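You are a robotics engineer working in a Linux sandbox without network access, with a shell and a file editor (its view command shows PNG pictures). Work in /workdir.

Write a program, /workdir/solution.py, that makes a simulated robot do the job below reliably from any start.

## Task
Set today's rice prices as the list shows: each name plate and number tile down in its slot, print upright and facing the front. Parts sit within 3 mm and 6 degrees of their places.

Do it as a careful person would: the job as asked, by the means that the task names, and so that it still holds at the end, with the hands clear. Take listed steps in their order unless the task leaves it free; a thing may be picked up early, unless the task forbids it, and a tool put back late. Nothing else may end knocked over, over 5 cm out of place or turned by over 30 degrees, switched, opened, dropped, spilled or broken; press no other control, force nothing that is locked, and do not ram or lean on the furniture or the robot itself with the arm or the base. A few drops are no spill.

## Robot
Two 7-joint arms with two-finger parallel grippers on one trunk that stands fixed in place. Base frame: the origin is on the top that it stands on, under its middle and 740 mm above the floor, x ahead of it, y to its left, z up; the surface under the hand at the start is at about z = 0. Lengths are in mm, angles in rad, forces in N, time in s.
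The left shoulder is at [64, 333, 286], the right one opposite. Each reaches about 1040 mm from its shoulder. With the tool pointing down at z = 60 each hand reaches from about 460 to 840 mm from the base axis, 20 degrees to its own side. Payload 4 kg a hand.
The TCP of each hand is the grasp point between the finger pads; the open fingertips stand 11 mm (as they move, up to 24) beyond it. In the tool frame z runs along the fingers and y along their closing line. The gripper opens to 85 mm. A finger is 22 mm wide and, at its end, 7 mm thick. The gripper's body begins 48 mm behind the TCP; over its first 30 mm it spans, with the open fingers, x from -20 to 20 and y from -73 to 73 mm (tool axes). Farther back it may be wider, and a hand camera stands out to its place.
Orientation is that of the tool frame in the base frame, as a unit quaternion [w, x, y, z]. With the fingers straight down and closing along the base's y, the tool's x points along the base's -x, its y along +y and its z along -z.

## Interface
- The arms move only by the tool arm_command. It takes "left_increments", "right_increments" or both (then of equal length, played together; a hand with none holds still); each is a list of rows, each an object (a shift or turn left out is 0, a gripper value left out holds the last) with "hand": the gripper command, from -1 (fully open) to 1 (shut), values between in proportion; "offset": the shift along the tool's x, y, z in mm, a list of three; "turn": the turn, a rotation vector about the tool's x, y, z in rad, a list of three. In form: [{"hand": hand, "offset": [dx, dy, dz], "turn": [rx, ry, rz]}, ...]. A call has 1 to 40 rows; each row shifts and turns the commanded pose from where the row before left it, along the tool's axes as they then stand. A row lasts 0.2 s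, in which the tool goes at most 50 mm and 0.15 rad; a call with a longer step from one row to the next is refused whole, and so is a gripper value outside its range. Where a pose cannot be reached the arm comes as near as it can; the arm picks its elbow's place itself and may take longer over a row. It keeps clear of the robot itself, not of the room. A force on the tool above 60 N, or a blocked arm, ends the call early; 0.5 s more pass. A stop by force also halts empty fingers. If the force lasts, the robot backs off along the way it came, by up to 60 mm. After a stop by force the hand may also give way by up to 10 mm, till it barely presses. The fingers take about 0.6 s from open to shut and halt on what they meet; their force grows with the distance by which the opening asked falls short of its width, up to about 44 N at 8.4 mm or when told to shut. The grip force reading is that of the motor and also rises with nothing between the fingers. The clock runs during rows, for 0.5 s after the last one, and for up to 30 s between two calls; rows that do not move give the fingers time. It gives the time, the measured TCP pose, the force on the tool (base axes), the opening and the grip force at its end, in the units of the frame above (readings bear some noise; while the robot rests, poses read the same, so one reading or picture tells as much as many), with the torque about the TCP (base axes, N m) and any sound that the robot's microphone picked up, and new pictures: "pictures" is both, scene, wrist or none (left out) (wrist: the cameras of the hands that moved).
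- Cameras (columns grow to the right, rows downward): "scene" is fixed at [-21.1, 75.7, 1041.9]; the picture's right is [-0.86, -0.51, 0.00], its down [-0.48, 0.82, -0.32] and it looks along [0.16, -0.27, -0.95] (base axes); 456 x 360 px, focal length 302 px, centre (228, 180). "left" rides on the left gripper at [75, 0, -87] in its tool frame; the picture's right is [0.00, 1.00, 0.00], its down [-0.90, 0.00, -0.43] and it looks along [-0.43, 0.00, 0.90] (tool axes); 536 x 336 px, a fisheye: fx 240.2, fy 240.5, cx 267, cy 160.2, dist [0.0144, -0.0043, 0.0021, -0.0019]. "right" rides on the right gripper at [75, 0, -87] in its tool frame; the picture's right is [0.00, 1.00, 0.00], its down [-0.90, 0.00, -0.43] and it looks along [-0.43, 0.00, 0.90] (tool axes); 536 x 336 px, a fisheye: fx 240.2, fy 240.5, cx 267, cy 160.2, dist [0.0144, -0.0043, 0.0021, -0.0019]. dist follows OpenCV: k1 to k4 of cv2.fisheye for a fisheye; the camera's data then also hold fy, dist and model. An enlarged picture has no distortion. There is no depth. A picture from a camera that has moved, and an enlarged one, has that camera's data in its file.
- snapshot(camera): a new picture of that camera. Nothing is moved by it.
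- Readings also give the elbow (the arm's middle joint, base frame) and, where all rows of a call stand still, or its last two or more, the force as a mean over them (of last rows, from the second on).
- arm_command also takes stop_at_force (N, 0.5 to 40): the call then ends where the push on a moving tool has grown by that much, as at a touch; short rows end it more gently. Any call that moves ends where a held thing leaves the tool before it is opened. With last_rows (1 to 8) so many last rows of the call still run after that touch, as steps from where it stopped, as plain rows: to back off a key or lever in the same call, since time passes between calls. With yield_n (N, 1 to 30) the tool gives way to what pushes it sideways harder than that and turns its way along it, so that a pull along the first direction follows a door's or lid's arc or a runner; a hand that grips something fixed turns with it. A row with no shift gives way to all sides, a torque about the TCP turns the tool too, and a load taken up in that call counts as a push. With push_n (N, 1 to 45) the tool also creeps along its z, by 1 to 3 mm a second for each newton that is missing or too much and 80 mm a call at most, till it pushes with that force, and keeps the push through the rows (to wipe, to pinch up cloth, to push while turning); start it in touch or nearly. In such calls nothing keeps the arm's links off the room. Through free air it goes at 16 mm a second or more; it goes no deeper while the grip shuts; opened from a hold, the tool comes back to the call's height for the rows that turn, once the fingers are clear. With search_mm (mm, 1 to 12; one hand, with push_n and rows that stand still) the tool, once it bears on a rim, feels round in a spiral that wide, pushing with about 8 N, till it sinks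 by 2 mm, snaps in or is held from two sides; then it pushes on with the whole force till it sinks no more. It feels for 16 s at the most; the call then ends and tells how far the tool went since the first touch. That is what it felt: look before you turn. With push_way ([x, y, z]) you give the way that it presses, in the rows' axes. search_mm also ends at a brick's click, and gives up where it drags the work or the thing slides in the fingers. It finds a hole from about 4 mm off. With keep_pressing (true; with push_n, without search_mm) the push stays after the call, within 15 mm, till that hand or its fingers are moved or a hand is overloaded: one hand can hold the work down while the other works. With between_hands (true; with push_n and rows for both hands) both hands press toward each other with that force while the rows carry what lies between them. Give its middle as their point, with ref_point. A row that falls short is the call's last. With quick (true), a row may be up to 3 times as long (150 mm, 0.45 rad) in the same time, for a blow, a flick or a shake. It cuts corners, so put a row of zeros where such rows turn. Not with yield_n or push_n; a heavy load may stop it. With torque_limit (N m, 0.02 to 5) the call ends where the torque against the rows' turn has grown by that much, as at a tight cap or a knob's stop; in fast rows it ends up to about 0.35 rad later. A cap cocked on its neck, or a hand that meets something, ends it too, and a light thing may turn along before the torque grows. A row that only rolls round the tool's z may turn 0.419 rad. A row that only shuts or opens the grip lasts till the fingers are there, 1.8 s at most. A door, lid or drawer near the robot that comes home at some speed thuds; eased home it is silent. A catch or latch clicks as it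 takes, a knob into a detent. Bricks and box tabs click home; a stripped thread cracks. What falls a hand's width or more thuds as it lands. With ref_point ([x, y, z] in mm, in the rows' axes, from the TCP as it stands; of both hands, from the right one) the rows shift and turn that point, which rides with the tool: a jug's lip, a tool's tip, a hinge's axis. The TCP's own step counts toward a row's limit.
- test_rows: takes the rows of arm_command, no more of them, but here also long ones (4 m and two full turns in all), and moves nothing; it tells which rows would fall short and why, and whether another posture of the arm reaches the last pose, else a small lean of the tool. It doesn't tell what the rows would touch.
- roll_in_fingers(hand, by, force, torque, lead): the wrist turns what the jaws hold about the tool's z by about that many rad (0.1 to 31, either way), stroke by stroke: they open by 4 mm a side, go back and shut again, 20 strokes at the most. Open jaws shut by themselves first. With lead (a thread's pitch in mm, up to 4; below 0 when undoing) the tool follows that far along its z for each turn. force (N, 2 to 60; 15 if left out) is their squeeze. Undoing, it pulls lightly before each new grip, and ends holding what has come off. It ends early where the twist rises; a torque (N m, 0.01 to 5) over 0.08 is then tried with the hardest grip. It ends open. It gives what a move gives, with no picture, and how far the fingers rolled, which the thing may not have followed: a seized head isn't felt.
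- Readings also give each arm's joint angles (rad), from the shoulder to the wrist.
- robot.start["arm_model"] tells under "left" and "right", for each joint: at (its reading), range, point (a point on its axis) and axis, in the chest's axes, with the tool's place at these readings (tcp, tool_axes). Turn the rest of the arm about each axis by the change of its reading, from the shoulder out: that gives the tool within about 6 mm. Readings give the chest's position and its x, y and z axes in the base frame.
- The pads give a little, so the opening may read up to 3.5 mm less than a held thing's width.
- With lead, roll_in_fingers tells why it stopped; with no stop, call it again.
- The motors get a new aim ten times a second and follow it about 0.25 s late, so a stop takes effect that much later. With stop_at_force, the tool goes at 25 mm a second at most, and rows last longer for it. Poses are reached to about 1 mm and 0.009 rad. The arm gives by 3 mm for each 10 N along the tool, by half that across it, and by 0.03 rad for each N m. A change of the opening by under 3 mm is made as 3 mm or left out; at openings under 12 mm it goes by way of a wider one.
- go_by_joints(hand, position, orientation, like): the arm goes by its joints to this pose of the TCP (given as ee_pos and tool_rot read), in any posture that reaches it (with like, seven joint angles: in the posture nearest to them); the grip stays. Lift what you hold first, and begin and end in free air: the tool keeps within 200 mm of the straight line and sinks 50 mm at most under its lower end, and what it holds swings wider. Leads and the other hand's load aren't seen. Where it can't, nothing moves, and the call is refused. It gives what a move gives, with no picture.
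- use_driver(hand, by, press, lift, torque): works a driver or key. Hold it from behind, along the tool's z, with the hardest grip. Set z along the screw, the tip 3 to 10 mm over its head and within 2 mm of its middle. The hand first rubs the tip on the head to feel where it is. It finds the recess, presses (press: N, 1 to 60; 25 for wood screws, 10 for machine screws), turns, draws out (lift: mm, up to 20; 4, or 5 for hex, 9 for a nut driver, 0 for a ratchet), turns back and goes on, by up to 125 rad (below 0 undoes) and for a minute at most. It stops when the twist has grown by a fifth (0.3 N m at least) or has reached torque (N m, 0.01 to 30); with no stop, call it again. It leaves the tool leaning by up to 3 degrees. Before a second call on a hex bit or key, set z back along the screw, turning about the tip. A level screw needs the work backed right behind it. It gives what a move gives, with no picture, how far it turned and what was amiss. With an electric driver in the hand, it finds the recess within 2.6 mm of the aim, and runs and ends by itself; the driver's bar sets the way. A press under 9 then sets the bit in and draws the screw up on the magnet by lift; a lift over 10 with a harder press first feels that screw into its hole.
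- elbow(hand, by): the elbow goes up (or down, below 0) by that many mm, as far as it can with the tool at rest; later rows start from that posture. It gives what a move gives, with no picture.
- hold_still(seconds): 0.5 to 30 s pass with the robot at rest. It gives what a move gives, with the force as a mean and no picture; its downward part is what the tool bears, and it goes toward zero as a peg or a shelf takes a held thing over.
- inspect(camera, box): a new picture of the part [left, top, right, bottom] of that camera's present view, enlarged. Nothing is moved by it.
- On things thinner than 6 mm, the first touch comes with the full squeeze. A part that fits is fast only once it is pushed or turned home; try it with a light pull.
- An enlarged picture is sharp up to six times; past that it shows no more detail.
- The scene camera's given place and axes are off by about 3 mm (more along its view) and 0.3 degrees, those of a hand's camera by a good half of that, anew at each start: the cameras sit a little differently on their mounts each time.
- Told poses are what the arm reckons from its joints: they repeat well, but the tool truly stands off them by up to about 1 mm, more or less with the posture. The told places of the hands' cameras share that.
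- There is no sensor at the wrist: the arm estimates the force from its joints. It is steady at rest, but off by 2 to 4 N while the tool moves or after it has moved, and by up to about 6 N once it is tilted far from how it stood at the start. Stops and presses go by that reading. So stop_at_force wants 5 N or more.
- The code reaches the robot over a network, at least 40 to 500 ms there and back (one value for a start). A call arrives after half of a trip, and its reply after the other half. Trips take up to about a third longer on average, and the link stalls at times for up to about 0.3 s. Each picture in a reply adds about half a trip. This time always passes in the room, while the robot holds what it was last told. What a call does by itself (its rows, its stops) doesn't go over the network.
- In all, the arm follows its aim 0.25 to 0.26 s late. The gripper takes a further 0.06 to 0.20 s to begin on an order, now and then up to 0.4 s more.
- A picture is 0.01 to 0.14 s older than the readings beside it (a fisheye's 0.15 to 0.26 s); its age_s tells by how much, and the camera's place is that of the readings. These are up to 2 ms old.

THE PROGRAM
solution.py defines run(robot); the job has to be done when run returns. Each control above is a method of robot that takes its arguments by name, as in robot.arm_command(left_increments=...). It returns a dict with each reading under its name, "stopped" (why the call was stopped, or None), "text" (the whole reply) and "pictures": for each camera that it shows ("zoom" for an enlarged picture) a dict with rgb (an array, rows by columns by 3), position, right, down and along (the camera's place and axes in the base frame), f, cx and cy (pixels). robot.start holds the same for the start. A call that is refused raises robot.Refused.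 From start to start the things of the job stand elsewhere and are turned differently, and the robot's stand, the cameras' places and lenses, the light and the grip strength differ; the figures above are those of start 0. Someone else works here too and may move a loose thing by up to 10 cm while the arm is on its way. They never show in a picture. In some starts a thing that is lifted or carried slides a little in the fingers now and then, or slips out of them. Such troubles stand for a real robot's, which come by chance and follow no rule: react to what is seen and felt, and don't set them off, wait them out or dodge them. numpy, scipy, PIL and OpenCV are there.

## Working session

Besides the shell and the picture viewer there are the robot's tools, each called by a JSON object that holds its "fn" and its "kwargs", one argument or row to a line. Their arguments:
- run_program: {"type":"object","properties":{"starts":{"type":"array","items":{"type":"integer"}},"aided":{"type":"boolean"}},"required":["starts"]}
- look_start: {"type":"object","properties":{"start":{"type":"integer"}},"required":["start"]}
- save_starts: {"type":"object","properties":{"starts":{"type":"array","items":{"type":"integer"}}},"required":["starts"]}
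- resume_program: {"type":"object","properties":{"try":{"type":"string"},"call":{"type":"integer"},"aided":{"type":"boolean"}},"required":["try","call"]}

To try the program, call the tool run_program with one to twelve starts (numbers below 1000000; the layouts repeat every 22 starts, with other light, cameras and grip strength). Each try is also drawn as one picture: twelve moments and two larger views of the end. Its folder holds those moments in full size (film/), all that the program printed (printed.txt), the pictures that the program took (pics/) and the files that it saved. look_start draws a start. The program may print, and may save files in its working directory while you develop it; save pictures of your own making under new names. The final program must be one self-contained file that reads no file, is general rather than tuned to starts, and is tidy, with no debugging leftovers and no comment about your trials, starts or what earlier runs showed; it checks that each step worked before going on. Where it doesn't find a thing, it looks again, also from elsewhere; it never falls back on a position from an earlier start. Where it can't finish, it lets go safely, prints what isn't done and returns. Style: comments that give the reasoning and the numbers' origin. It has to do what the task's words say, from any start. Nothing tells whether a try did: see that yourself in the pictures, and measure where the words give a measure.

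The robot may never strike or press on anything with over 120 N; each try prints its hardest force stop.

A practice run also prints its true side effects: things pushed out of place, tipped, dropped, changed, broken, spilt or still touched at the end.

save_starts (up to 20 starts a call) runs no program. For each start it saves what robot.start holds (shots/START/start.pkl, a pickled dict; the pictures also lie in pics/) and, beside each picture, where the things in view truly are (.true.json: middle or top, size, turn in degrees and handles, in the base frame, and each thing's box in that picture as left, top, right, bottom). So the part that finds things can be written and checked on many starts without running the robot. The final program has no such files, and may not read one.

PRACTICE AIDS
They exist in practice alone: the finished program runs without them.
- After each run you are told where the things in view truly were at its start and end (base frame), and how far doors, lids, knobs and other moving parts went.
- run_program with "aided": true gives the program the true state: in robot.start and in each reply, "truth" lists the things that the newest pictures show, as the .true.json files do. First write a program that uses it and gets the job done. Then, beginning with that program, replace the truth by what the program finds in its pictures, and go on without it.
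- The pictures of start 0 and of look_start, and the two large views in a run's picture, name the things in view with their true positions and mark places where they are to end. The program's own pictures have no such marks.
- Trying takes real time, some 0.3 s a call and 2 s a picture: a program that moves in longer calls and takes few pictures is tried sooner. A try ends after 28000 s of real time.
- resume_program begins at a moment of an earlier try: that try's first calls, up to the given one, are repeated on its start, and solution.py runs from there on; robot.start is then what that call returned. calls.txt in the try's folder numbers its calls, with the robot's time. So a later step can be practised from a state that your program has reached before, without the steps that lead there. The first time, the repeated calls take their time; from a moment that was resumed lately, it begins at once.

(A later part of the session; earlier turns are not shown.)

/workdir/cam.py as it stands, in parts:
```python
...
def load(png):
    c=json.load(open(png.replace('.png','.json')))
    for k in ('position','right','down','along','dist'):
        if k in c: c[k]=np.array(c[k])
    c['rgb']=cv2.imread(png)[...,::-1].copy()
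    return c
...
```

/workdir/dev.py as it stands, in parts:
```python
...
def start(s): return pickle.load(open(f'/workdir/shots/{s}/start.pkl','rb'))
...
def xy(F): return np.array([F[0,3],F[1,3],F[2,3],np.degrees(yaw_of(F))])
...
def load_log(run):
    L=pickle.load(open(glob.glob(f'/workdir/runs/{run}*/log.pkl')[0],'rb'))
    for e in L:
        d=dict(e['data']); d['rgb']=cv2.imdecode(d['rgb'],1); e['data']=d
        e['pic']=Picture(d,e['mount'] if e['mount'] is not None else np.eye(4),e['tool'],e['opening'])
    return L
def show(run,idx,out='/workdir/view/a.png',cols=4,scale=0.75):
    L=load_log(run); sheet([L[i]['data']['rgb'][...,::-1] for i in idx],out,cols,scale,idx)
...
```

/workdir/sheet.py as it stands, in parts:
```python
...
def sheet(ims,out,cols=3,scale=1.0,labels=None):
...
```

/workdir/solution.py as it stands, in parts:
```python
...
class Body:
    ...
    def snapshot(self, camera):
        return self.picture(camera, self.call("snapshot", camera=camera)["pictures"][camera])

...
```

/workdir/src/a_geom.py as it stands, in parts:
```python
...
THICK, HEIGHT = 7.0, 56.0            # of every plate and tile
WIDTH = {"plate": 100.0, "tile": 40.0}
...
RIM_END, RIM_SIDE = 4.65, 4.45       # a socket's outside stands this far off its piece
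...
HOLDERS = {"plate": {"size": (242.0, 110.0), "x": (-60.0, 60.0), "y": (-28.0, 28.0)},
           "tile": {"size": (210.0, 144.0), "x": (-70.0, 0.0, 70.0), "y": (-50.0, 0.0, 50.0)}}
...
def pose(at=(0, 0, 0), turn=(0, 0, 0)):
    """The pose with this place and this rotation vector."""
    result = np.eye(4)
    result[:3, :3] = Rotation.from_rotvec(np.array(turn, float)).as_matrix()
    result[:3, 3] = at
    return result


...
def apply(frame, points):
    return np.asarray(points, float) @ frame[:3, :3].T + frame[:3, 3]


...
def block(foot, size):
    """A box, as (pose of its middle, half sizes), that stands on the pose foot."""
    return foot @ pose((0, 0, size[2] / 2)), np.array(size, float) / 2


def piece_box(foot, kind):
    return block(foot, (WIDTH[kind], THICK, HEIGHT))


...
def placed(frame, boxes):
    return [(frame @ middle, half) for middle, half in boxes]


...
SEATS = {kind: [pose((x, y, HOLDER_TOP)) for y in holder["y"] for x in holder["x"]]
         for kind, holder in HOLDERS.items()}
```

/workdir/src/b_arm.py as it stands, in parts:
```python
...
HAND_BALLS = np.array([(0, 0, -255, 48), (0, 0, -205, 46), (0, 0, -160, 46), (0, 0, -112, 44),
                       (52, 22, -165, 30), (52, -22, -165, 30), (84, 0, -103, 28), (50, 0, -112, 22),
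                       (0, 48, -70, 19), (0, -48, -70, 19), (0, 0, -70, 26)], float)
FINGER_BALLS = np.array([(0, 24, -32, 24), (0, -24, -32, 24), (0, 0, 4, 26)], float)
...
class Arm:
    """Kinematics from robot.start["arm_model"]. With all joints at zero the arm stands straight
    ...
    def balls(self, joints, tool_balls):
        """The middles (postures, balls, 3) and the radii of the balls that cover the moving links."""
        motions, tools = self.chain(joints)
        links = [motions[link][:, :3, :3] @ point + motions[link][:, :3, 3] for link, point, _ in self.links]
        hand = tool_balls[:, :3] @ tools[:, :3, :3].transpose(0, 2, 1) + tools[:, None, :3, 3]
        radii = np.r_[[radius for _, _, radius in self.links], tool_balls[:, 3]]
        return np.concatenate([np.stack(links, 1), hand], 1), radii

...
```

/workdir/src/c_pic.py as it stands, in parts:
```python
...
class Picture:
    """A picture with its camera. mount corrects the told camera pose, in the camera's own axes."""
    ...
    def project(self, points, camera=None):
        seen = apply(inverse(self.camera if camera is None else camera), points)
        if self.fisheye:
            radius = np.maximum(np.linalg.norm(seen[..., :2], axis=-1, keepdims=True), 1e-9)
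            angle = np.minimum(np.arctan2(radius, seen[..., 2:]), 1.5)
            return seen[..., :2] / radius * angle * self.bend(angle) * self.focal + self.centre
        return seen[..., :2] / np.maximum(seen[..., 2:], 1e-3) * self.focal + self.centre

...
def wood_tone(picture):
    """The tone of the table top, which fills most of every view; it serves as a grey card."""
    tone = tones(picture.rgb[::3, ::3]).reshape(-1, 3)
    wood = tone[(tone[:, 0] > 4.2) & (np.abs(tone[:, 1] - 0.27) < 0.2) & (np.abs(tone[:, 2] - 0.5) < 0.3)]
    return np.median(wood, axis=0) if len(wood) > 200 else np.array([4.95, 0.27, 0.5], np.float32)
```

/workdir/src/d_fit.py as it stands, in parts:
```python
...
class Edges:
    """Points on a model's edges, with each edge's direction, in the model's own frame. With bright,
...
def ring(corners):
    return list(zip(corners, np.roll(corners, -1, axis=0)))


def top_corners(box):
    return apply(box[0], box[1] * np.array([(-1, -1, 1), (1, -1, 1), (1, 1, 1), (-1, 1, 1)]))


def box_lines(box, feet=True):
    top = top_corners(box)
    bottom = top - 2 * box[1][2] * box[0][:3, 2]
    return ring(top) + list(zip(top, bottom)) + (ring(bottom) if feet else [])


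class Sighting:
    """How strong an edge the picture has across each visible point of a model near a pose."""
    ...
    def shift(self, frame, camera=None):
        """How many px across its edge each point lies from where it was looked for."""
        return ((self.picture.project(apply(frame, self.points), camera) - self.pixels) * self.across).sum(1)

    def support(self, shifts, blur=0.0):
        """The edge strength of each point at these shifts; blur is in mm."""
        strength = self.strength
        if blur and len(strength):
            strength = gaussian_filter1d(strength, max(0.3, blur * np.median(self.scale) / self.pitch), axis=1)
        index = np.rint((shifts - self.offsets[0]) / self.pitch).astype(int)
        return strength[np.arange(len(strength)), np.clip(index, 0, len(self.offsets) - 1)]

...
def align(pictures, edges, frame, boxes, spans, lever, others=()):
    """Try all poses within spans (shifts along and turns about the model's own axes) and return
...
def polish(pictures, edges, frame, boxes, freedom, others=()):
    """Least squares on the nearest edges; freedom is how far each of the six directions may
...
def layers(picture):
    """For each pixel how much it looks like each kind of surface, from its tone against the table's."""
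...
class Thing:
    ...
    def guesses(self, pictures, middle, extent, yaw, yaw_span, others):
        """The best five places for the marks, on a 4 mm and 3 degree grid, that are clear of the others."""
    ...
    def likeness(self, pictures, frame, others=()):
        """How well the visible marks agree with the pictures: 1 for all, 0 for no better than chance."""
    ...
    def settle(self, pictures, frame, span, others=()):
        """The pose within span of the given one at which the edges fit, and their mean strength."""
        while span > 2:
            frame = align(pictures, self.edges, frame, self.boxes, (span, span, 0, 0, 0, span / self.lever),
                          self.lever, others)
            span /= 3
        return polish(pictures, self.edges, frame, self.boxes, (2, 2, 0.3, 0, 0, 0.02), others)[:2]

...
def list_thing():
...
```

View /workdir/runs/006_start1/film.png

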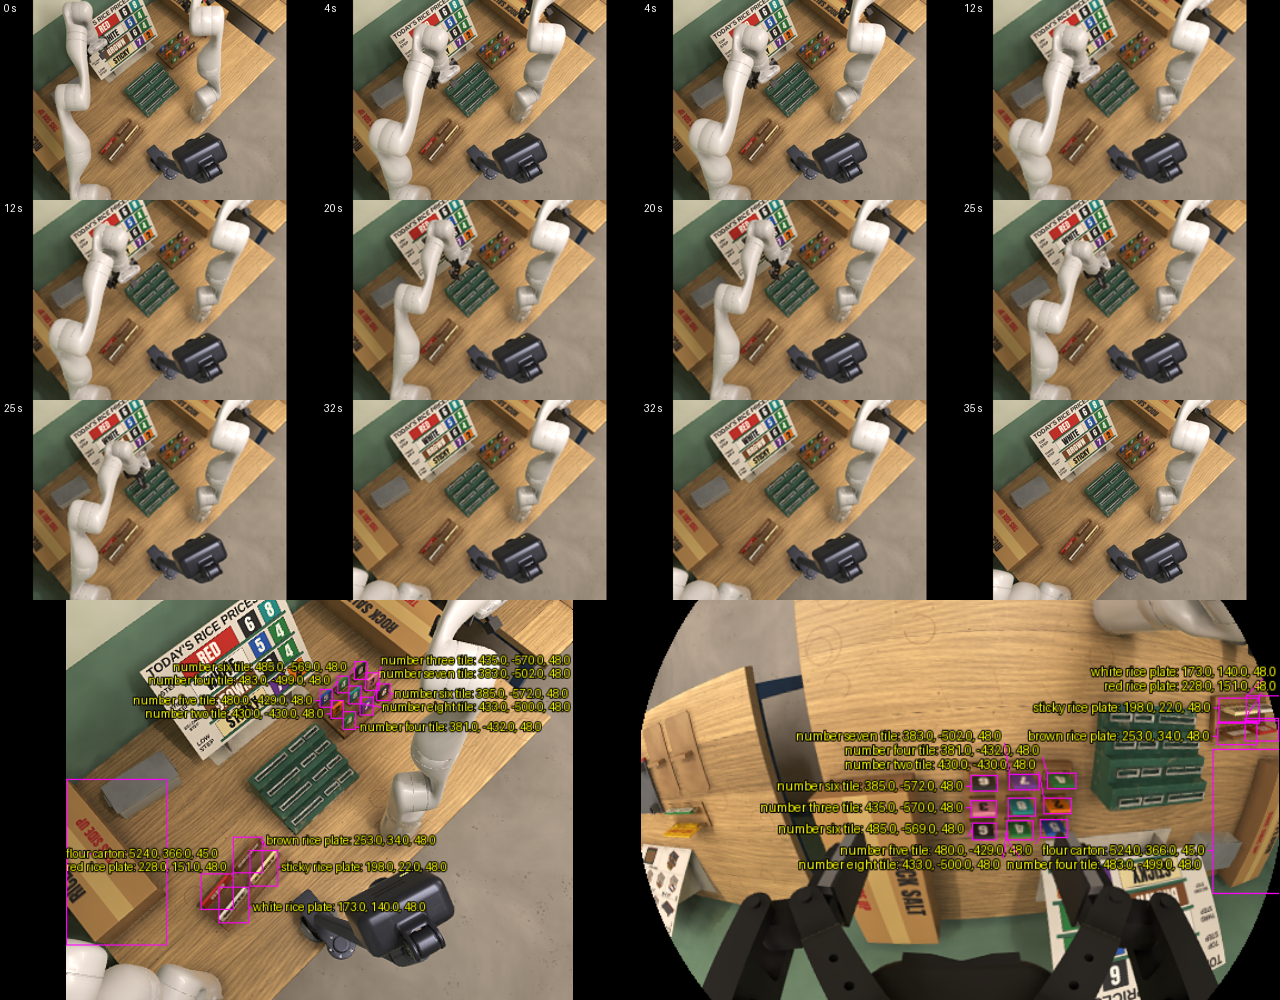

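View /workdir/runs/006_start3/film.png

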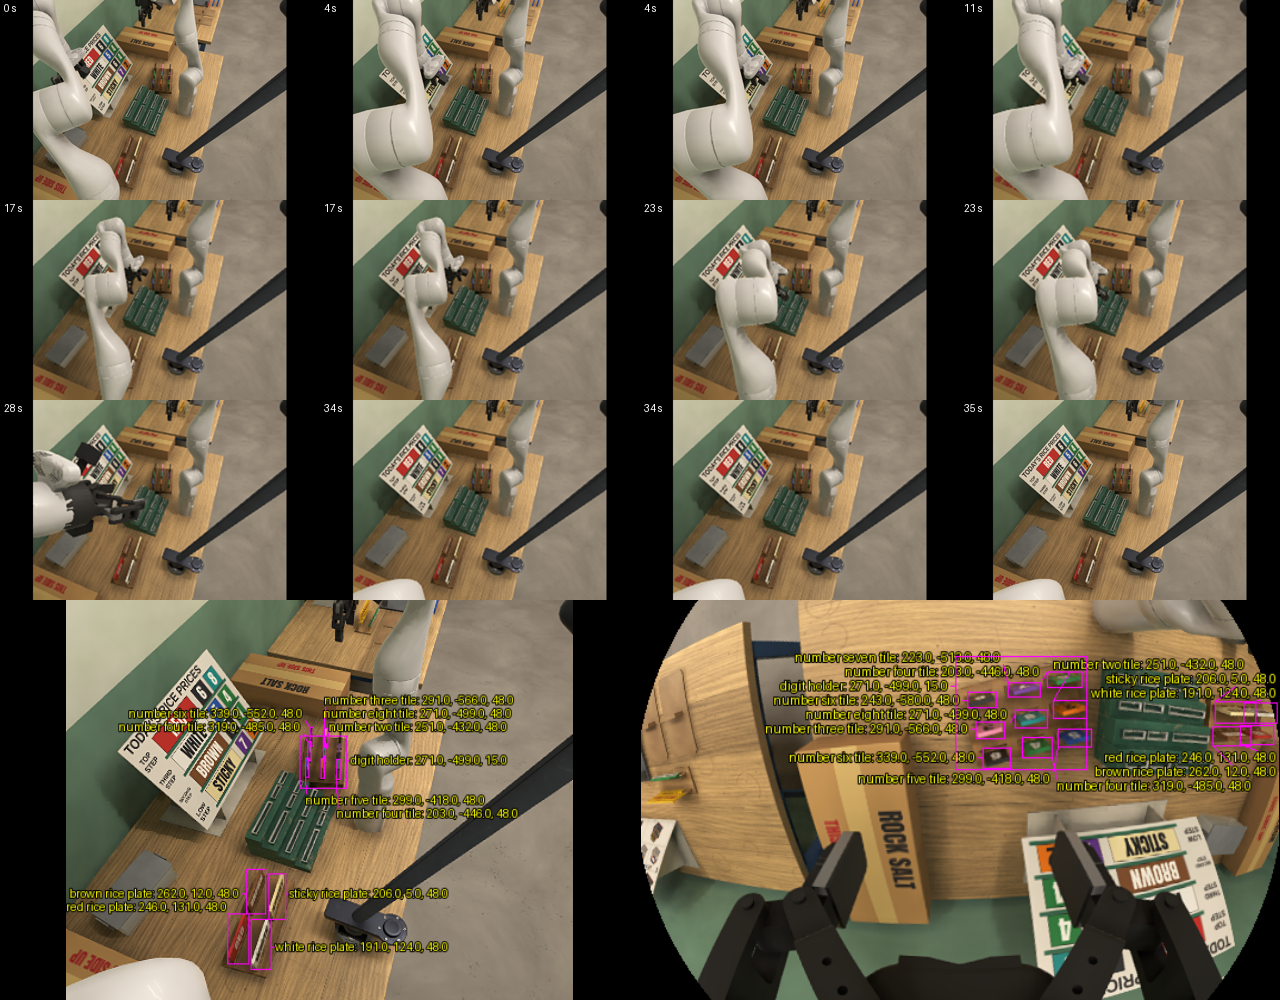

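```bash
cd /workdir && cat sheet.py && python3 -c "
from dev import *
ims=[];lab=[]
for s in range(20):
    st=start(s); ims.append(st['pictures']['left']['rgb'][...,::-1]); lab.append(s); print(s, st['left_ee_pos'], np.round(st['left_tool_rot'],2), st['right_ee_pos'], np.round(st['right_tool_rot'],2))
sheet(ims,'view/a.png',4,0.75,lab)
"
```

```text
import cv2,sys,numpy as np
def sheet(ims,out,cols=3,scale=1.0,labels=None):
    ims=[cv2.resize(i,None,fx=scale,fy=scale,interpolation=cv2.INTER_CUBIC) if scale!=1 else i for i in ims]
    rows=[]
    W=max(i.shape[1] for i in ims)
    for k in range(0,len(ims),cols):
        g=ims[k:k+cols]; H=max(i.shape[0] for i in g)
        row=np.zeros((H,W*cols,3),'u1')
        for j,i in enumerate(g):
            row[:i.shape[0],j*W:j*W+i.shape[1]]=i
            if labels: cv2.putText(row,str(labels[k+j]),(j*W+4,16),0,0.55,(0,255,255),2)
        rows.append(row)
    cv2.imwrite(out,np.vstack(rows))
if __name__=='__main__':
    f=sys.argv[4:]
    sheet([cv2.imread(x) for x in f],sys.argv[1],int(sys.argv[2]),float(sys.argv[3]),[x.split('/')[-1] for x in f])
0 [368.9, -74.0, 357.1] [ 0.  0.  1. -0.] [428.8, -457.7, 328.2] [ 0. -0.  1. -0.]
1 [538.6, -71.0, 309.3] [0. 0. 1. 0.] [411.3, -563.1, 384.4] [-0.  0.  1.  0.]
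2 [359.1, 514.6, 339.5] [0. 0. 1. 0.] [368.9, 70.7, 334.2] [-0.  0.  1.  0.]
3 [458.7, -31.8, 393.2] [0. 0. 1. 0.] [411.9, -609.7, 348.8] [0. 0. 1. 0.]
4 [542.7, -20.3, 307.5] [0. 0. 1. 0.] [397.7, -604.5, 361.9] [0. 0. 1. 0.]
5 [452.7, -80.3, 291.5] [0. 0. 1. 0.] [387.5, -519.0, 331.0] [0. 0. 1. 0.]
6 [459.6, -14.6, 393.6] [0. 0. 1. 0.] [395.8, -558.9, 293.2] [-0. -0.  1.  0.]
7 [543.4, 2.6, 314.5] [ 0. -0.  1. -0.] [403.8, -479.5, 311.9] [0. 0. 1. 0.]
8 [542.8, 18.9, 339.3] [0. 0. 1. 0.] [434.6, -484.8, 287.8] [0. 0. 1. 0.]
9 [369.3, -71.6, 363.7] [0. 0. 1. 0.] [375.4, -501.9, 328.2] [ 0. -0.  1.  0.]
10 [453.4, -75.7, 393.1] [0. 0. 1. 0.] [431.7, -465.1, 330.7] [0. 0. 1. 0.]
11 [455.1, -66.6, 365.6] [ 0. -0.  1.  0.] [408.1, -475.7, 377.0] [0. 0. 1. 0.]
12 [433.0, 500.5, 313.8] [ 0.  0.  1. -0.] [374.3, 32.1, 347.4] [0. 0. 1. 0.]
13 [420.6, 466.0, 336.4] [ 0. -0.  1.  0.] [370.1, 67.6, 333.2] [0. 0. 1. 0.]
14 [459.7, -16.7, 373.7] [ 0.  0.  1. -0.] [468.6, -514.4, 295.4] [ 0. -0.  1.  0.]
15 [541.6, -39.8, 300.1] [0. 0. 1. 0.] [171.3, -662.3, 348.2] [0. 0. 1. 0.]
16 [369.4, -72.1, 350.5] [0. 0. 1. 0.] [411.9, -580.9, 374.6] [0. 0. 1. 0.]
17 [459.1, -16.0, 392.3] [-0.  0.  1.  0.] [428.9, -456.9, 359.7] [ 0. -0.  1.  0.]
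18 [459.7, -3.6, 393.2] [0. 0. 1. 0.] [401.9, -481.7, 383.2] [0. 0. 1. 0.]
19 [541.2, -39.0, 285.7] [-0.  0.  1.  0.] [366.0, -401.3, 322.7] [-0.  0.  1.  0.]
```

View /workdir/view/a.png

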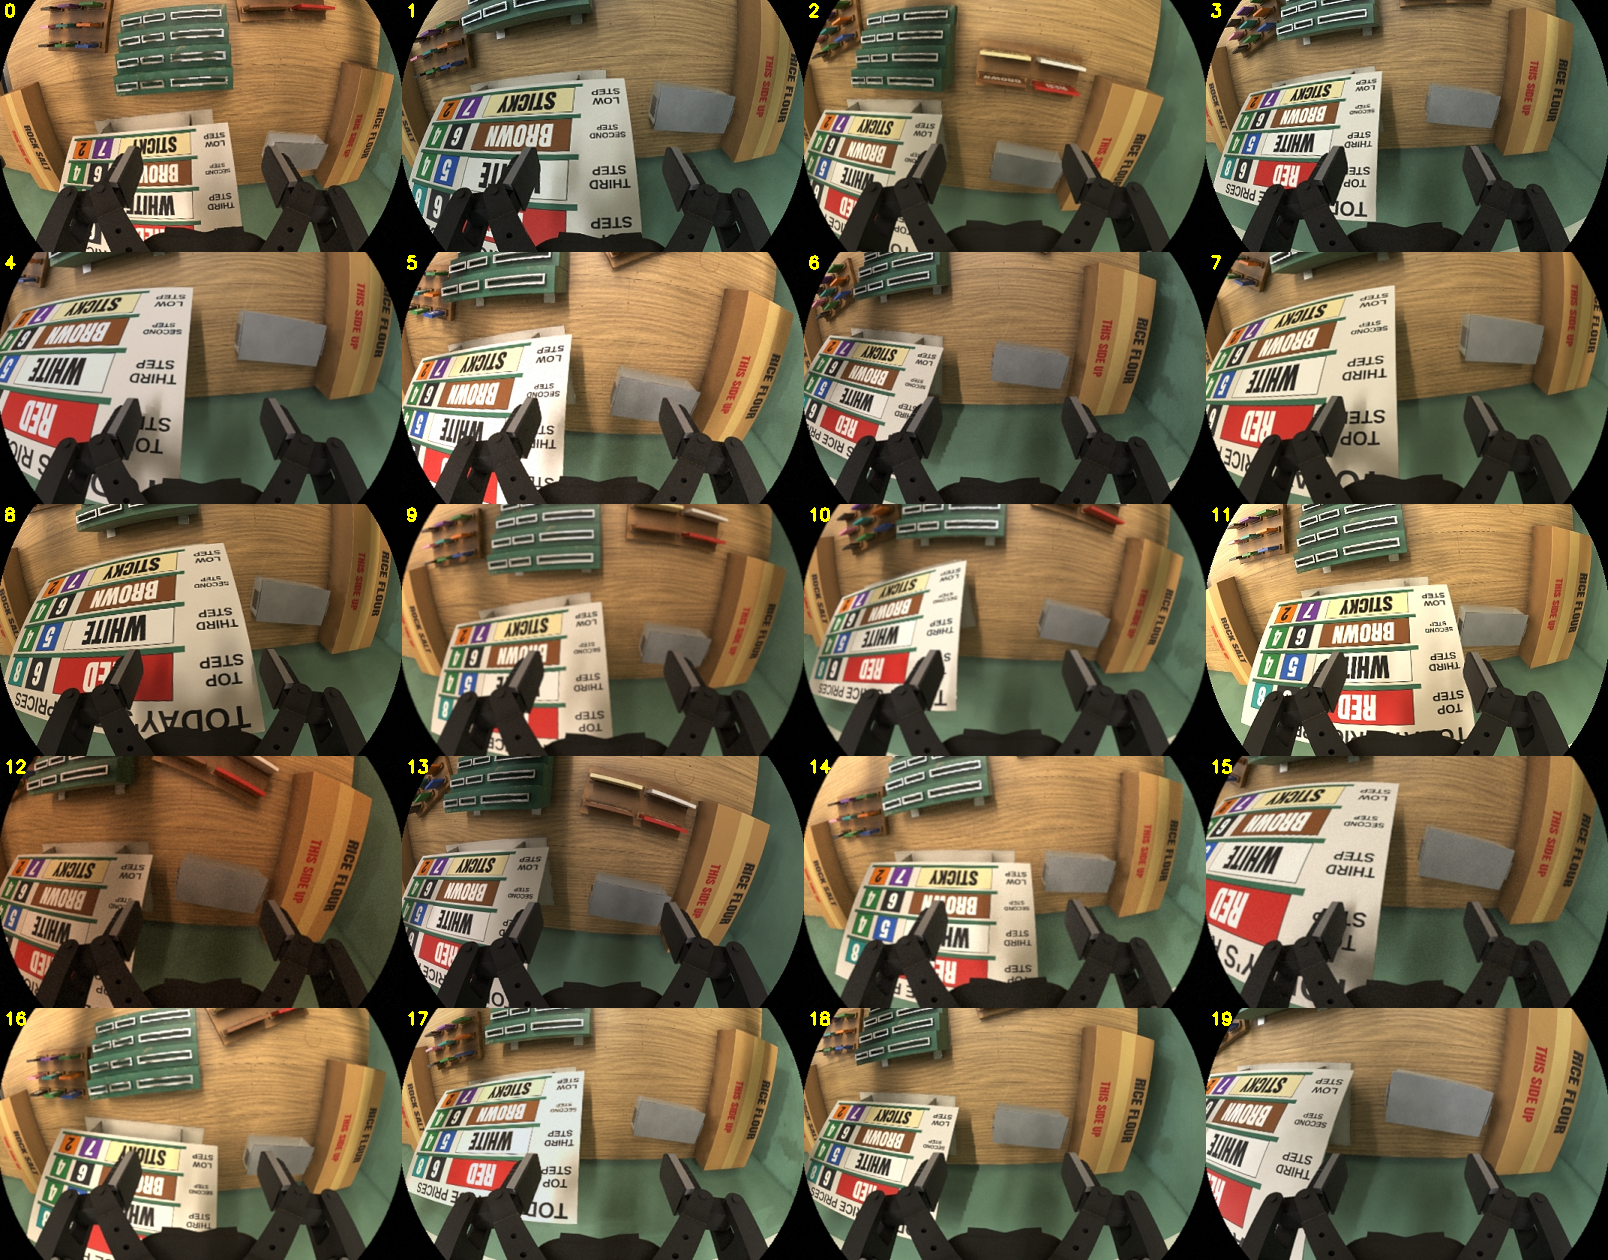

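```bash
cd /workdir && cp solution.py /tmp/sol_dev1.py && cat src/[a-y]_*.py > solution.py && cat >> solution.py <<'EOF'

def run(robot):
    np.set_printoptions(suppress=True, precision=1, linewidth=200)
    r=robot.snapshot(camera='left')
    print(list(robot.start.keys()))
    import pickle
    pickle.dump(r,open('r.pkl','wb'))
    for k in ('left_ee_pos','left_tool_rot','left_joint angles','left_elbow'): print(k, robot.start.get(k), r.get(k))
EOF
```

```text
(no output)
```

{"fn": "resume_program", "kwargs": {
  "try": "006_start1",
  "call": 17
}}

```text
start 1: the program ran to its end; ended at 32 s after 1 calls; force stops 0; side effects: none; picture: runs/007_start1/film.png
truly, at the start (base frame, mm): red rice plate middle [228.0, 151.0, 48.0], turned -78.0 degrees; white rice plate middle [173.0, 140.0, 48.0], turned -78.0 degrees; brown rice plate middle [253.0, 34.0, 48.0], turned -78.0 degrees; sticky rice plate middle [198.0, 22.0, 48.0], turned -78.0 degrees; number five tile middle [480.0, -429.0, 48.0], turned -88.0 degrees; number two tile middle [430.0, -430.0, 48.0], turned -88.0 degrees; number four tile middle [381.0, -432.0, 48.0], turned -88.0 degrees; number four tile middle [483.0, -499.0, 48.0], turned -88.0 degrees; number eight tile middle [433.0, -500.0, 48.0], turned -88.0 degrees; number seven tile middle [383.0, -502.0, 48.0], turned -88.0 degrees; number six tile middle [485.0, -569.0, 48.0], turned -88.0 degrees; number six tile middle [385.0, -572.0, 48.0], turned -88.0 degrees; rice price list middle [638.0, -238.0, 173.0], turned -87.0 degrees; right clip middle [595.0, 36.0, 53.0], turned to -0.0 degrees (shut 0.0, open 100.0); box lid middle [602.0, 134.0, 67.0], turned -94.0 degrees; number three tile middle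 [435.0, -570.0, 48.0], turned -88.0 degrees
truly, at the end (base frame, mm): red rice plate middle [228.0, 151.0, 48.0], turned -78.0 degrees; white rice plate middle [173.0, 140.0, 48.0], turned -78.0 degrees; brown rice plate middle [253.0, 34.0, 48.0], turned -78.0 degrees; sticky rice plate middle [198.0, 22.0, 48.0], turned -78.0 degrees; number five tile middle [480.0, -429.0, 48.0], turned -88.0 degrees; number two tile middle [430.0, -430.0, 48.0], turned -88.0 degrees; number four tile middle [381.0, -432.0, 48.0], turned -88.0 degrees; number four tile middle [483.0, -499.0, 48.0], turned -88.0 degrees; number eight tile middle [433.0, -500.0, 48.0], turned -88.0 degrees; number seven tile middle [383.0, -502.0, 48.0], turned -88.0 degrees; number six tile middle [485.0, -569.0, 48.0], turned -88.0 degrees; number six tile middle [385.0, -572.0, 48.0], turned -88.0 degrees; number three tile middle [435.0, -570.0, 48.0], turned -88.0 degrees; flour carton middle [524.0, 366.0, 45.0], turned -87.0 degrees
truly, parts that move: right clip turns from 0 (shut) to 100 (open) degrees: -0 at the start, -0 to -0 on the way, -0 at the end; left clip turns from 0 (shut) to 100 (open) degrees: -0 at the start, -0 to -0 on the way, -0 at the end
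['stopped', 'text', 'clock', 'left_ee_pos', 'left_tool_rot', 'left_ft_force', 'left_wrist_torque', 'left_gripper_width', 'left_grasp_force', 'left_joint angles', 'left_elbow', 'right_ee_pos', 'right_tool_rot', 'right_ft_force', 'right_wrist_torque', 'right_gripper_width', 'right_grasp_force', 'right_joint angles', 'right_elbow', 'chest position', 'chest axes', 'stops so far', 'stopped (left hand)', 'pictures', 'arm_model']
left_ee_pos [387.2, 516.0, 403.2] None
left_tool_rot [0.053, 0.852, 0.52, 0.016] None
left_joint angles [-0.412, 0.122, 0.232, 1.428, -0.136, 1.573, -0.456] None
left_elbow [106.1, 356.0, 703.0] None
```

```bash
cd /workdir && python3 -c "
from dev import *
r=pickle.load(open('runs/007_start1/r.pkl','rb'))
p=Picture(r['pictures']['left'])
cv2.imwrite('view/a.png',cv2.resize(p.rgb.astype('u1')[...,::-1],None,fx=2,fy=2))
print(p.camera)
st=start(1); arm=Arm('left',st)
m,rad=arm.balls(np.array([[-0.412, 0.122, 0.232, 1.428, -0.136, 1.573, -0.456]]),np.r_[HAND_BALLS,FINGER_BALLS])
print(np.c_[m[0],rad,m[0][:,1]+rad])
B=pickle.load(open('boards.pkl','rb'))
for s in range(20):
    T={}
    for c in ['scene','left','right']:
        for t in json.load(open(f'shots/{s}/pics/000_{c}.true.json'))['things']: T[t['name']]=t
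    print(s,[ (n[:5],T[n]['centre'][:2],T[n]['yaw']) for n in T if 'carton' in n or 'list' in n or 'lid' in n])
print(T['flour carton'])
"
```

```text
[[  0.89  -0.45  -0.11 412.6 ]
 [ -0.45  -0.77  -0.46 589.8 ]
 [  0.12   0.46  -0.88 488.4 ]
 [  0.     0.     0.     1.  ]]
[[ 67.54 339.21 369.35  56.   395.21]
 [ 75.05 342.49 436.18  50.   392.49]
 [ 82.56 345.76 503.02  48.   393.76]
 [ 90.07 349.04 569.85  52.   401.04]
 [ 97.58 352.32 636.69  60.   412.32]
 [105.09 355.6  703.53  66.   421.6 ]
 [161.75 397.66 705.01  60.   457.66]
 [212.11 435.27 706.52  50.   485.27]
 [262.47 472.87 708.03  48.   520.87]
 [312.83 510.47 709.54  52.   562.47]
 [358.15 544.32 710.9   58.   602.32]
 [366.62 534.94 656.55  48.   582.94]
 [370.71 531.27 606.85  46.   577.27]
 [374.39 527.97 562.12  46.   573.97]
 [378.32 524.44 514.41  44.   568.44]
 [417.28 564.56 567.98  30.   594.56]
 [378.34 584.5  563.3   30.   614.5 ]
 [417.55 598.41 503.13  28.   626.41]
 [401.23 568.86 513.02  22.   590.86]
 [424.24 499.61 477.77  19.   518.61]
 [339.27 543.11 467.57  19.   562.11]
 [381.75 521.36 472.67  26.   547.36]
 [406.1  507.7  437.45  24.   531.7 ]
 [363.62 529.45 432.35  24.   553.45]
 [387.81 515.93 399.12  26.   541.93]]
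0 [('rice ', [589.0, -213.0], -84.0), ('salt ', [577.0, -697.0], -86.0)]
1 [('rice ', [638.0, -238.0], -87.0), ('box l', [602.0, 134.0], -94.0)]
2 [('rice ', [522.0, 166.0], -93.0)]
3 [('salt ', [515.0, -788.0], -87.0), ('box l', [548.0, 121.0], -96.0)]
4 [('rice ', [551.0, -245.0], -92.0), ('box l', [555.0, 151.0], -94.0)]
5 [('box l', [602.0, 41.0], -102.0), ('rice ', [559.0, -332.0], -86.0)]
6 [('rice ', [573.0, -379.0], -99.0), ('box l', [573.0, 53.0], -98.0)]
7 [('rice ', [575.0, -215.0], -84.0)]
8 [('rice ', [584.0, -137.0], -84.0), ('salt ', [602.0, -667.0], -84.0)]
9 [('rice ', [540.0, -270.0], -83.0)]
10 [('rice ', [541.0, -350.0], -81.0)]
11 [('rice ', [573.0, -183.0], -86.0)]
12 [('box l', [550.0, 546.0], -103.0)]
13 [('rice ', [539.0, 150.0], -90.0), ('box l', [596.0, 534.0], -104.0)]
14 [('rice ', [624.0, -172.0], -92.0), ('salt ', [596.0, -727.0], -84.0)]
15 [('box l', [589.0, 88.0], -101.0), ('rice ', [523.0, -267.0], -95.0)]
16 [('rice ', [582.0, -250.0], -96.0)]
17 [('rice ', [541.0, -258.0], -88.0)]
18 [('box l', [589.0, 65.0], -97.0), ('rice ', [595.0, -330.0], -96.0)]
19 [('box l', [569.0, 23.0], -100.0)]Traceback (most recent call last):
  File "<string>", line 16, in <module>
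    print(T['flour carton'])
          ~^^^^^^^^^^^^^^^^
KeyError: 'flour carton'
```

View /workdir/view/a.png

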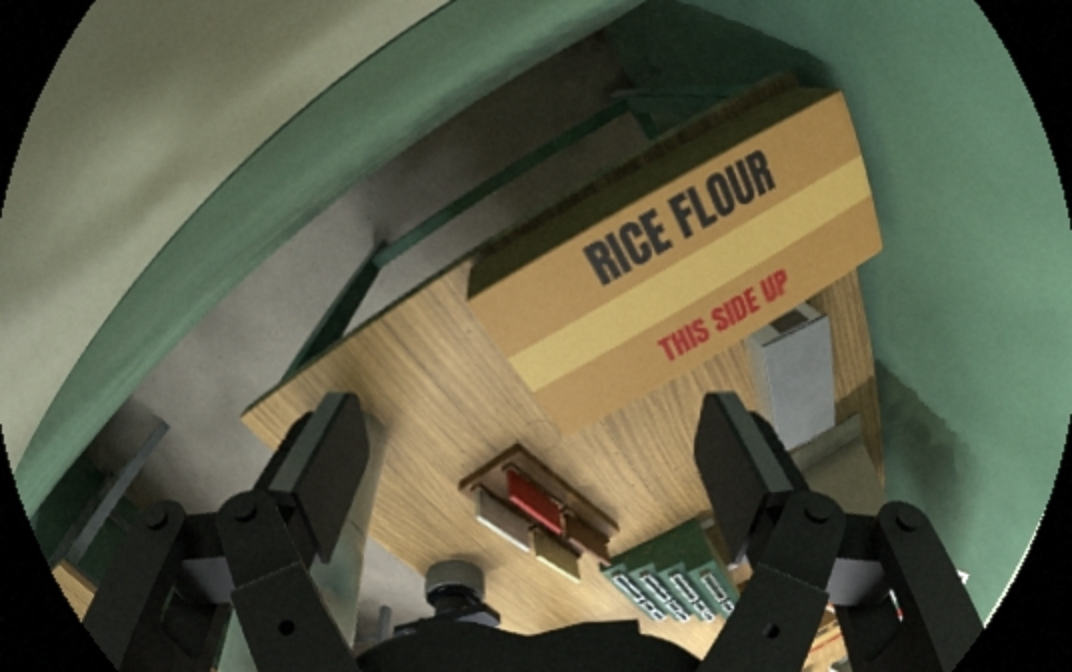

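```bash
cd /workdir && grep -n "holder\|measure ('[tp]" runs/006_start0/printed.txt | cut -c1-170; python3 -c "
from dev import *
show('006_start0',[9,10,11,12,13,14,15,16,17],cols=3,scale=0.95)"
```

```text
15:[92s p10] holder plate support 0.74 like 0.68 at [173.95 125.4   -0.87 -79.52] true [174.0, 125.0] -80.0
20:[106s p11] holder tile support 0.65 like 0.77 at [ 222.61 -405.9    -0.84 -100.49] true [221.0, -406.0] -101.0
33:[118s p12] measure ('plate', 1) support 0.56 like 0.37 moved 0.7 at [173.49 125.79  -1.27 -79.53] true [174.0, 125.0] -80.0
43:[154s p17] measure ('tile', 1) support 0.69 like 0.83 moved 1.4 at [ 221.26 -405.86   -0.55 -100.67] true [221.0, -406.0] -101.0
52:[179s p22] measure ('tile', 3) support 0.65 like 0.72 moved 0.4 at [ 221.33 -405.94   -0.9  -100.63] true [221.0, -406.0] -101.0
61:[212s p27] measure ('plate', 3) support 0.72 like 0.23 moved 2.6 at [174.24 123.35  -1.58 -79.67] true [174.0, 125.0] -80.0
70:[245s p32] measure ('tile', 8) support 0.71 like 0.78 moved 0.4 at [ 220.91 -406.1    -0.93 -100.59] true [221.0, -406.0] -101.0
80:[271s p37] measure ('tile', 7) support 0.65 like 0.65 moved 0.3 at [ 221.17 -405.95   -0.75 -100.67] true [221.0, -406.0] -101.0
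89:[306s p42] measure ('plate', 0) support 0.58 like 0.72 moved 2.8 at [173.89 126.09  -1.19 -79.34] true [174.0, 125.0] -80.0
98:[341s p47] measure ('tile', 6) support 0.61 like 0.62 moved 0.2 at [ 221.1  -406.08   -0.67 -100.71] true [221.0, -406.0] -101.0
107:[364s p52] measure ('tile', 0) support 0.52 like 0.68 moved 0.2 at [ 221.29 -406.04   -0.63 -100.6 ] true [221.0, -405.0] -101.0
117:[401s p57] measure ('plate', 2) support 0.65 like 0.54 moved 0.8 at [174.19 125.31  -1.04 -79.4 ] true [174.0, 125.0] -80.0
126:[435s p62] measure ('tile', 2) support 0.54 like 0.71 moved 0.5 at [ 220.93 -406.07   -0.26 -100.72] true [221.0, -405.0] -101.0
135:[461s p67] measure ('tile', 4) support 0.51 like 0.70 moved 1.0 at [ 221.08 -406.     -1.23 -100.77] true [221.0, -405.0] -101.0
```

View /workdir/view/a.png

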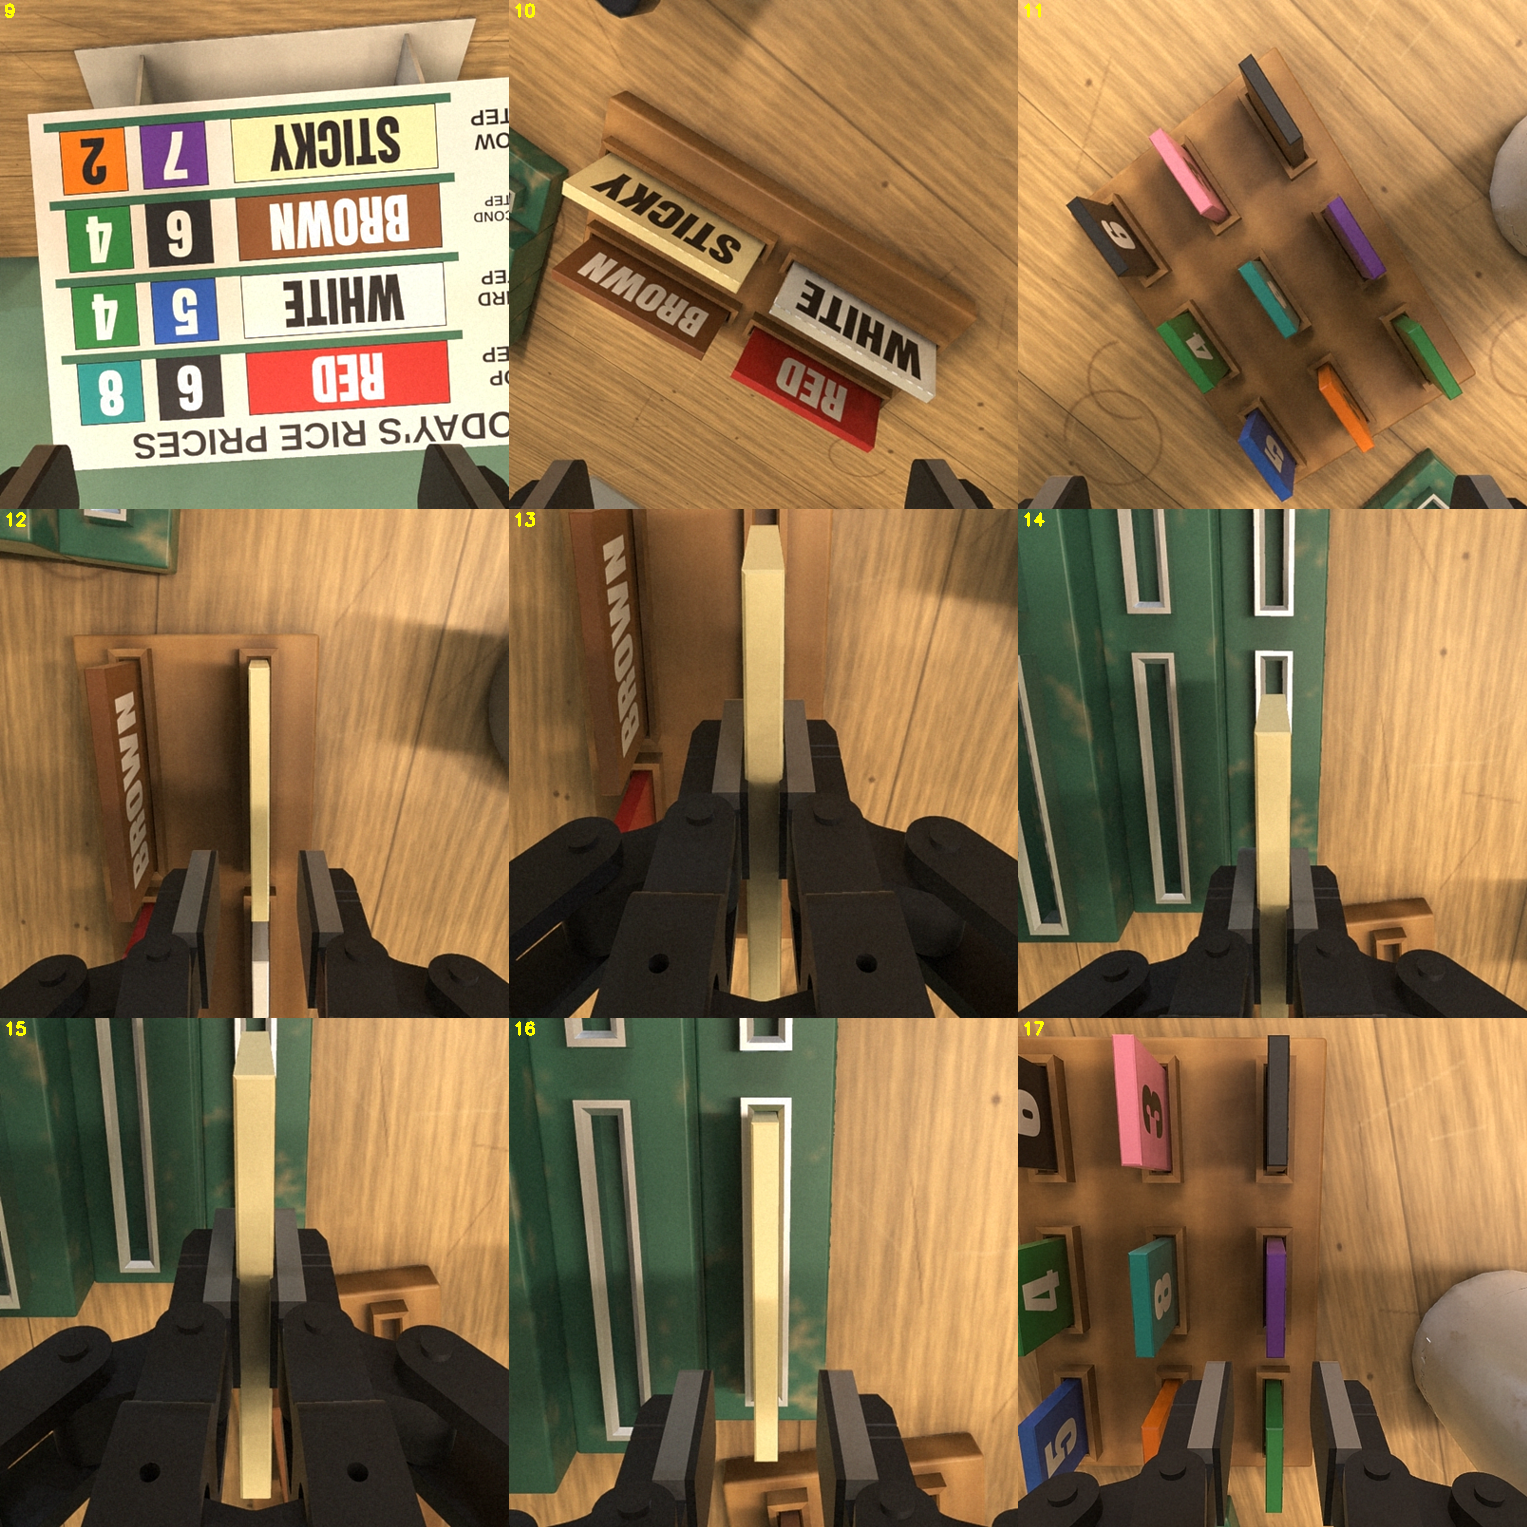

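```bash
cd /workdir && cat > t12.py <<'EOF'
from dev import *
import itertools
# per-part residual scan: vary one dimension and see support of the edges concerned, with pose fitted on the pieces alone
def parts(kind,filled,L,D,top,seat,rend,rside):
    base=block(pose(),(L,D,top))
    socks=[block(pose((*s[:2,3],top)),(WIDTH[kind]+2*rend,THICK+2*rside,seat)) for s in SEATS[kind]]
    pcs=[piece_box(SEATS[kind][i],kind) for i in filled]
    return base,socks,pcs
for kind in ('tile','plate'):
  obs=[]
  for run in ('006_start0','006_start2'):
    L=load_log(run)
    for n,e in enumerate(L):
        if e['camera']=='scene' or kind not in e['frames'] or n<10 or e['pic'].fisheye: continue
        p=e['pic']; F=e['frames'][kind]
        c=p.project(apply(F,[0,0,20]))
        if not (0<c[0]<536 and 0<c[1]<500) or e['opening']<15: continue
        filled=sorted(s[1] for s in e['sockets'] if s and s[0]==kind)
        if len(filled)<2: continue
        base,socks,pcs=parts(kind,filled,*HOLDERS[kind]['size'],20,10,RIM_END,RIM_SIDE)
        E=Edges([l for b in pcs for l in box_lines(b,False)],3)
        B=[base]+socks+pcs
        F=align([p],E,F,B,(4,4,0,0,0,.02),120)
        F2,sup,_=polish([p],E,F,B,(2,2,1,.002,.002,.01))
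        print(kind,run,n,xy(F2),round(sup,2))
        if sup>0.45: obs.append((p,F2,filled))
  def score(prm,which):
    tot=0;cnt=0
    for p,F,filled in obs:
        base,socks,pcs=parts(kind,filled,*prm)
        lines={'basetop':ring(top_corners(base)),'rim':[l for b in socks for l in ring(top_corners(b))],'foot':box_lines(base)[4:]}[which]
        s=Sighting(p,Edges(lines,4),F,placed(F,[base]+socks+pcs),2)
        v=s.support(s.shift(F)); tot+=v.sum(); cnt+=len(v)
    return tot/max(cnt,1)
  L0,D0=HOLDERS[kind]['size']
  res=sorted([(round(score((L0+a,D0+b,t,30-t,RIM_END,RIM_SIDE),'basetop'),3),L0+a,D0+b,t) for a in (-4,-2,0,2) for b in (-4,-2,0,2) for t in (14,16,17,18,19,20)])[::-1][:6]; print(res)
  res=sorted([(round(score((L0,D0,18,t-18,a,b),'rim'),3),t,a,b) for a in (3.6,4.1,4.6,5.1) for b in (3.4,3.9,4.4,4.9) for t in (28,29,30,31,32)])[::-1][:6]; print(res)
EOF
time python3 t12.py
```

```text
tile 006_start0 11 [ 222.73 -405.91   -0.43 -100.49] 0.72
tile 006_start0 17 [ 221.25 -405.89   -0.34 -100.67] 0.76
tile 006_start0 22 [ 221.27 -405.94   -0.4  -100.67] 0.75
tile 006_start0 32 [ 220.94 -406.19   -0.8  -100.62] 0.81
tile 006_start0 37 [ 221.09 -406.03   -0.27 -100.68] 0.77
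tile 006_start0 47 [ 221.2  -406.01   -0.46 -100.65] 0.81
tile 006_start0 52 [ 221.28 -405.86   -0.19 -100.61] 0.61
tile 006_start0 62 [ 220.71 -405.97    0.55 -100.65] 0.82
tile 006_start0 67 [ 221.07 -405.96   -0.36 -100.73] 0.87
tile 006_start2 11 [184.18  13.62  -0.76 -81.58] 0.7
tile 006_start2 17 [184.11  14.26  -0.96 -81.67] 0.71
tile 006_start2 22 [182.77  14.3   -0.21 -81.94] 0.71
tile 006_start2 32 [183.53  14.91  -0.36 -81.8 ] 0.75
tile 006_start2 37 [183.44  14.71  -0.58 -81.86] 0.78
tile 006_start2 47 [182.66  14.65  -0.07 -81.89] 0.85
tile 006_start2 52 [181.21  21.52  -1.   -82.02] 0.51
tile 006_start2 62 [184.13  14.2   -0.77 -81.57] 0.68
[(np.float32(0.466), 210.0, 144.0, 19), (np.float32(0.425), 208.0, 144.0, 19), (np.float32(0.398), 208.0, 144.0, 20), (np.float32(0.397), 210.0, 144.0, 18), (np.float32(0.394), 210.0, 144.0, 20), (np.float32(0.379), 208.0, 144.0, 18)]
[(np.float32(0.501), 30, 5.1, 4.9), (np.float32(0.497), 31, 5.1, 4.9), (np.float32(0.433), 30, 4.6, 4.9), (np.float32(0.43), 29, 5.1, 4.9), (np.float32(0.423), 30, 5.1, 4.4), (np.float32(0.416), 31, 4.6, 4.9)]
plate 006_start0 10 [173.88 125.37  -0.99 -79.56] 0.87
plate 006_start0 12 [173.53 125.62  -1.07 -79.53] 0.72
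plate 006_start0 27 [174.14 123.28  -1.16 -79.71] 0.84
plate 006_start0 42 [173.8  125.93  -0.94 -79.44] 0.77
plate 006_start2 10 [351.18 573.2   -0.6  -97.53] 0.84
plate 006_start2 12 [350.37 573.35  -1.1  -97.83] 0.74
plate 006_start2 27 [351.64 574.44   0.29 -97.9 ] 0.8
plate 006_start2 42 [351.14 573.61  -1.08 -97.51] 0.82
[(np.float32(0.447), 242.0, 110.0, 19), (np.float32(0.424), 240.0, 110.0, 19), (np.float32(0.416), 242.0, 110.0, 20), (np.float32(0.412), 240.0, 110.0, 20), (np.float32(0.405), 238.0, 110.0, 19), (np.float32(0.401), 244.0, 110.0, 19)]
[(np.float32(0.408), 31, 5.1, 4.9), (np.float32(0.388), 30, 5.1, 4.9), (np.float32(0.365), 31, 4.6, 4.9), (np.float32(0.351), 30, 4.6, 4.9), (np.float32(0.337), 32, 5.1, 4.9), (np.float32(0.33), 30, 5.1, 4.4)]
real	0m13.362s
user	0m13.984s
sys	0m0.532s
```

```bash
cd /workdir && cat > t13.py <<'EOF'
from dev import *
L=load_log('006_start3'); P=[e['pic'] for e in L[:3]]
show('006_start3',[0,1,2],cols=3,scale=1)
T=list_thing()
for g in T.guesses(P,(580,0),(180,800),-np.pi/2,30,()):
    F,s=T.settle(P,g,10); print(xy(g),xy(F),s,T.likeness(P,F))
print([wood_tone(p) for p in P])
sheet([p.rgb.astype('u1')[...,::-1] for p in P]+[np.dstack([layers(p)['paper'],layers(p)['green'],0*layers(p)['green']]).__mul__(255).astype('u1') for p in P],'view/a.png',3)
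EOF
python3 t13.py
```

```text
[ 404.  476.    0. -120.] [ 421.95  482.53   -0.03 -115.56] 0.0700077 0.29770127
[ 532.  584.    0. -102.] [539.21 568.82  -0.02 -98.03] 0.04123256 0.28939837
[ 560.  600.    0. -111.] [ 555.07  593.11   -0.   -108.24] 0.019530324 0.31127775
[ 432.  476.    0. -120.] [ 434.13  478.95   -0.02 -116.99] 0.066655435 0.28826004
[ 532.  584.    0. -114.] [ 541.73  572.13    0.   -110.78] 0.0244697 0.31056967
[array([4.84, 0.22, 0.38], dtype=float32), array([4.8 , 0.19, 0.37], dtype=float32), array([4.78, 0.25, 0.41], dtype=float32)]
```

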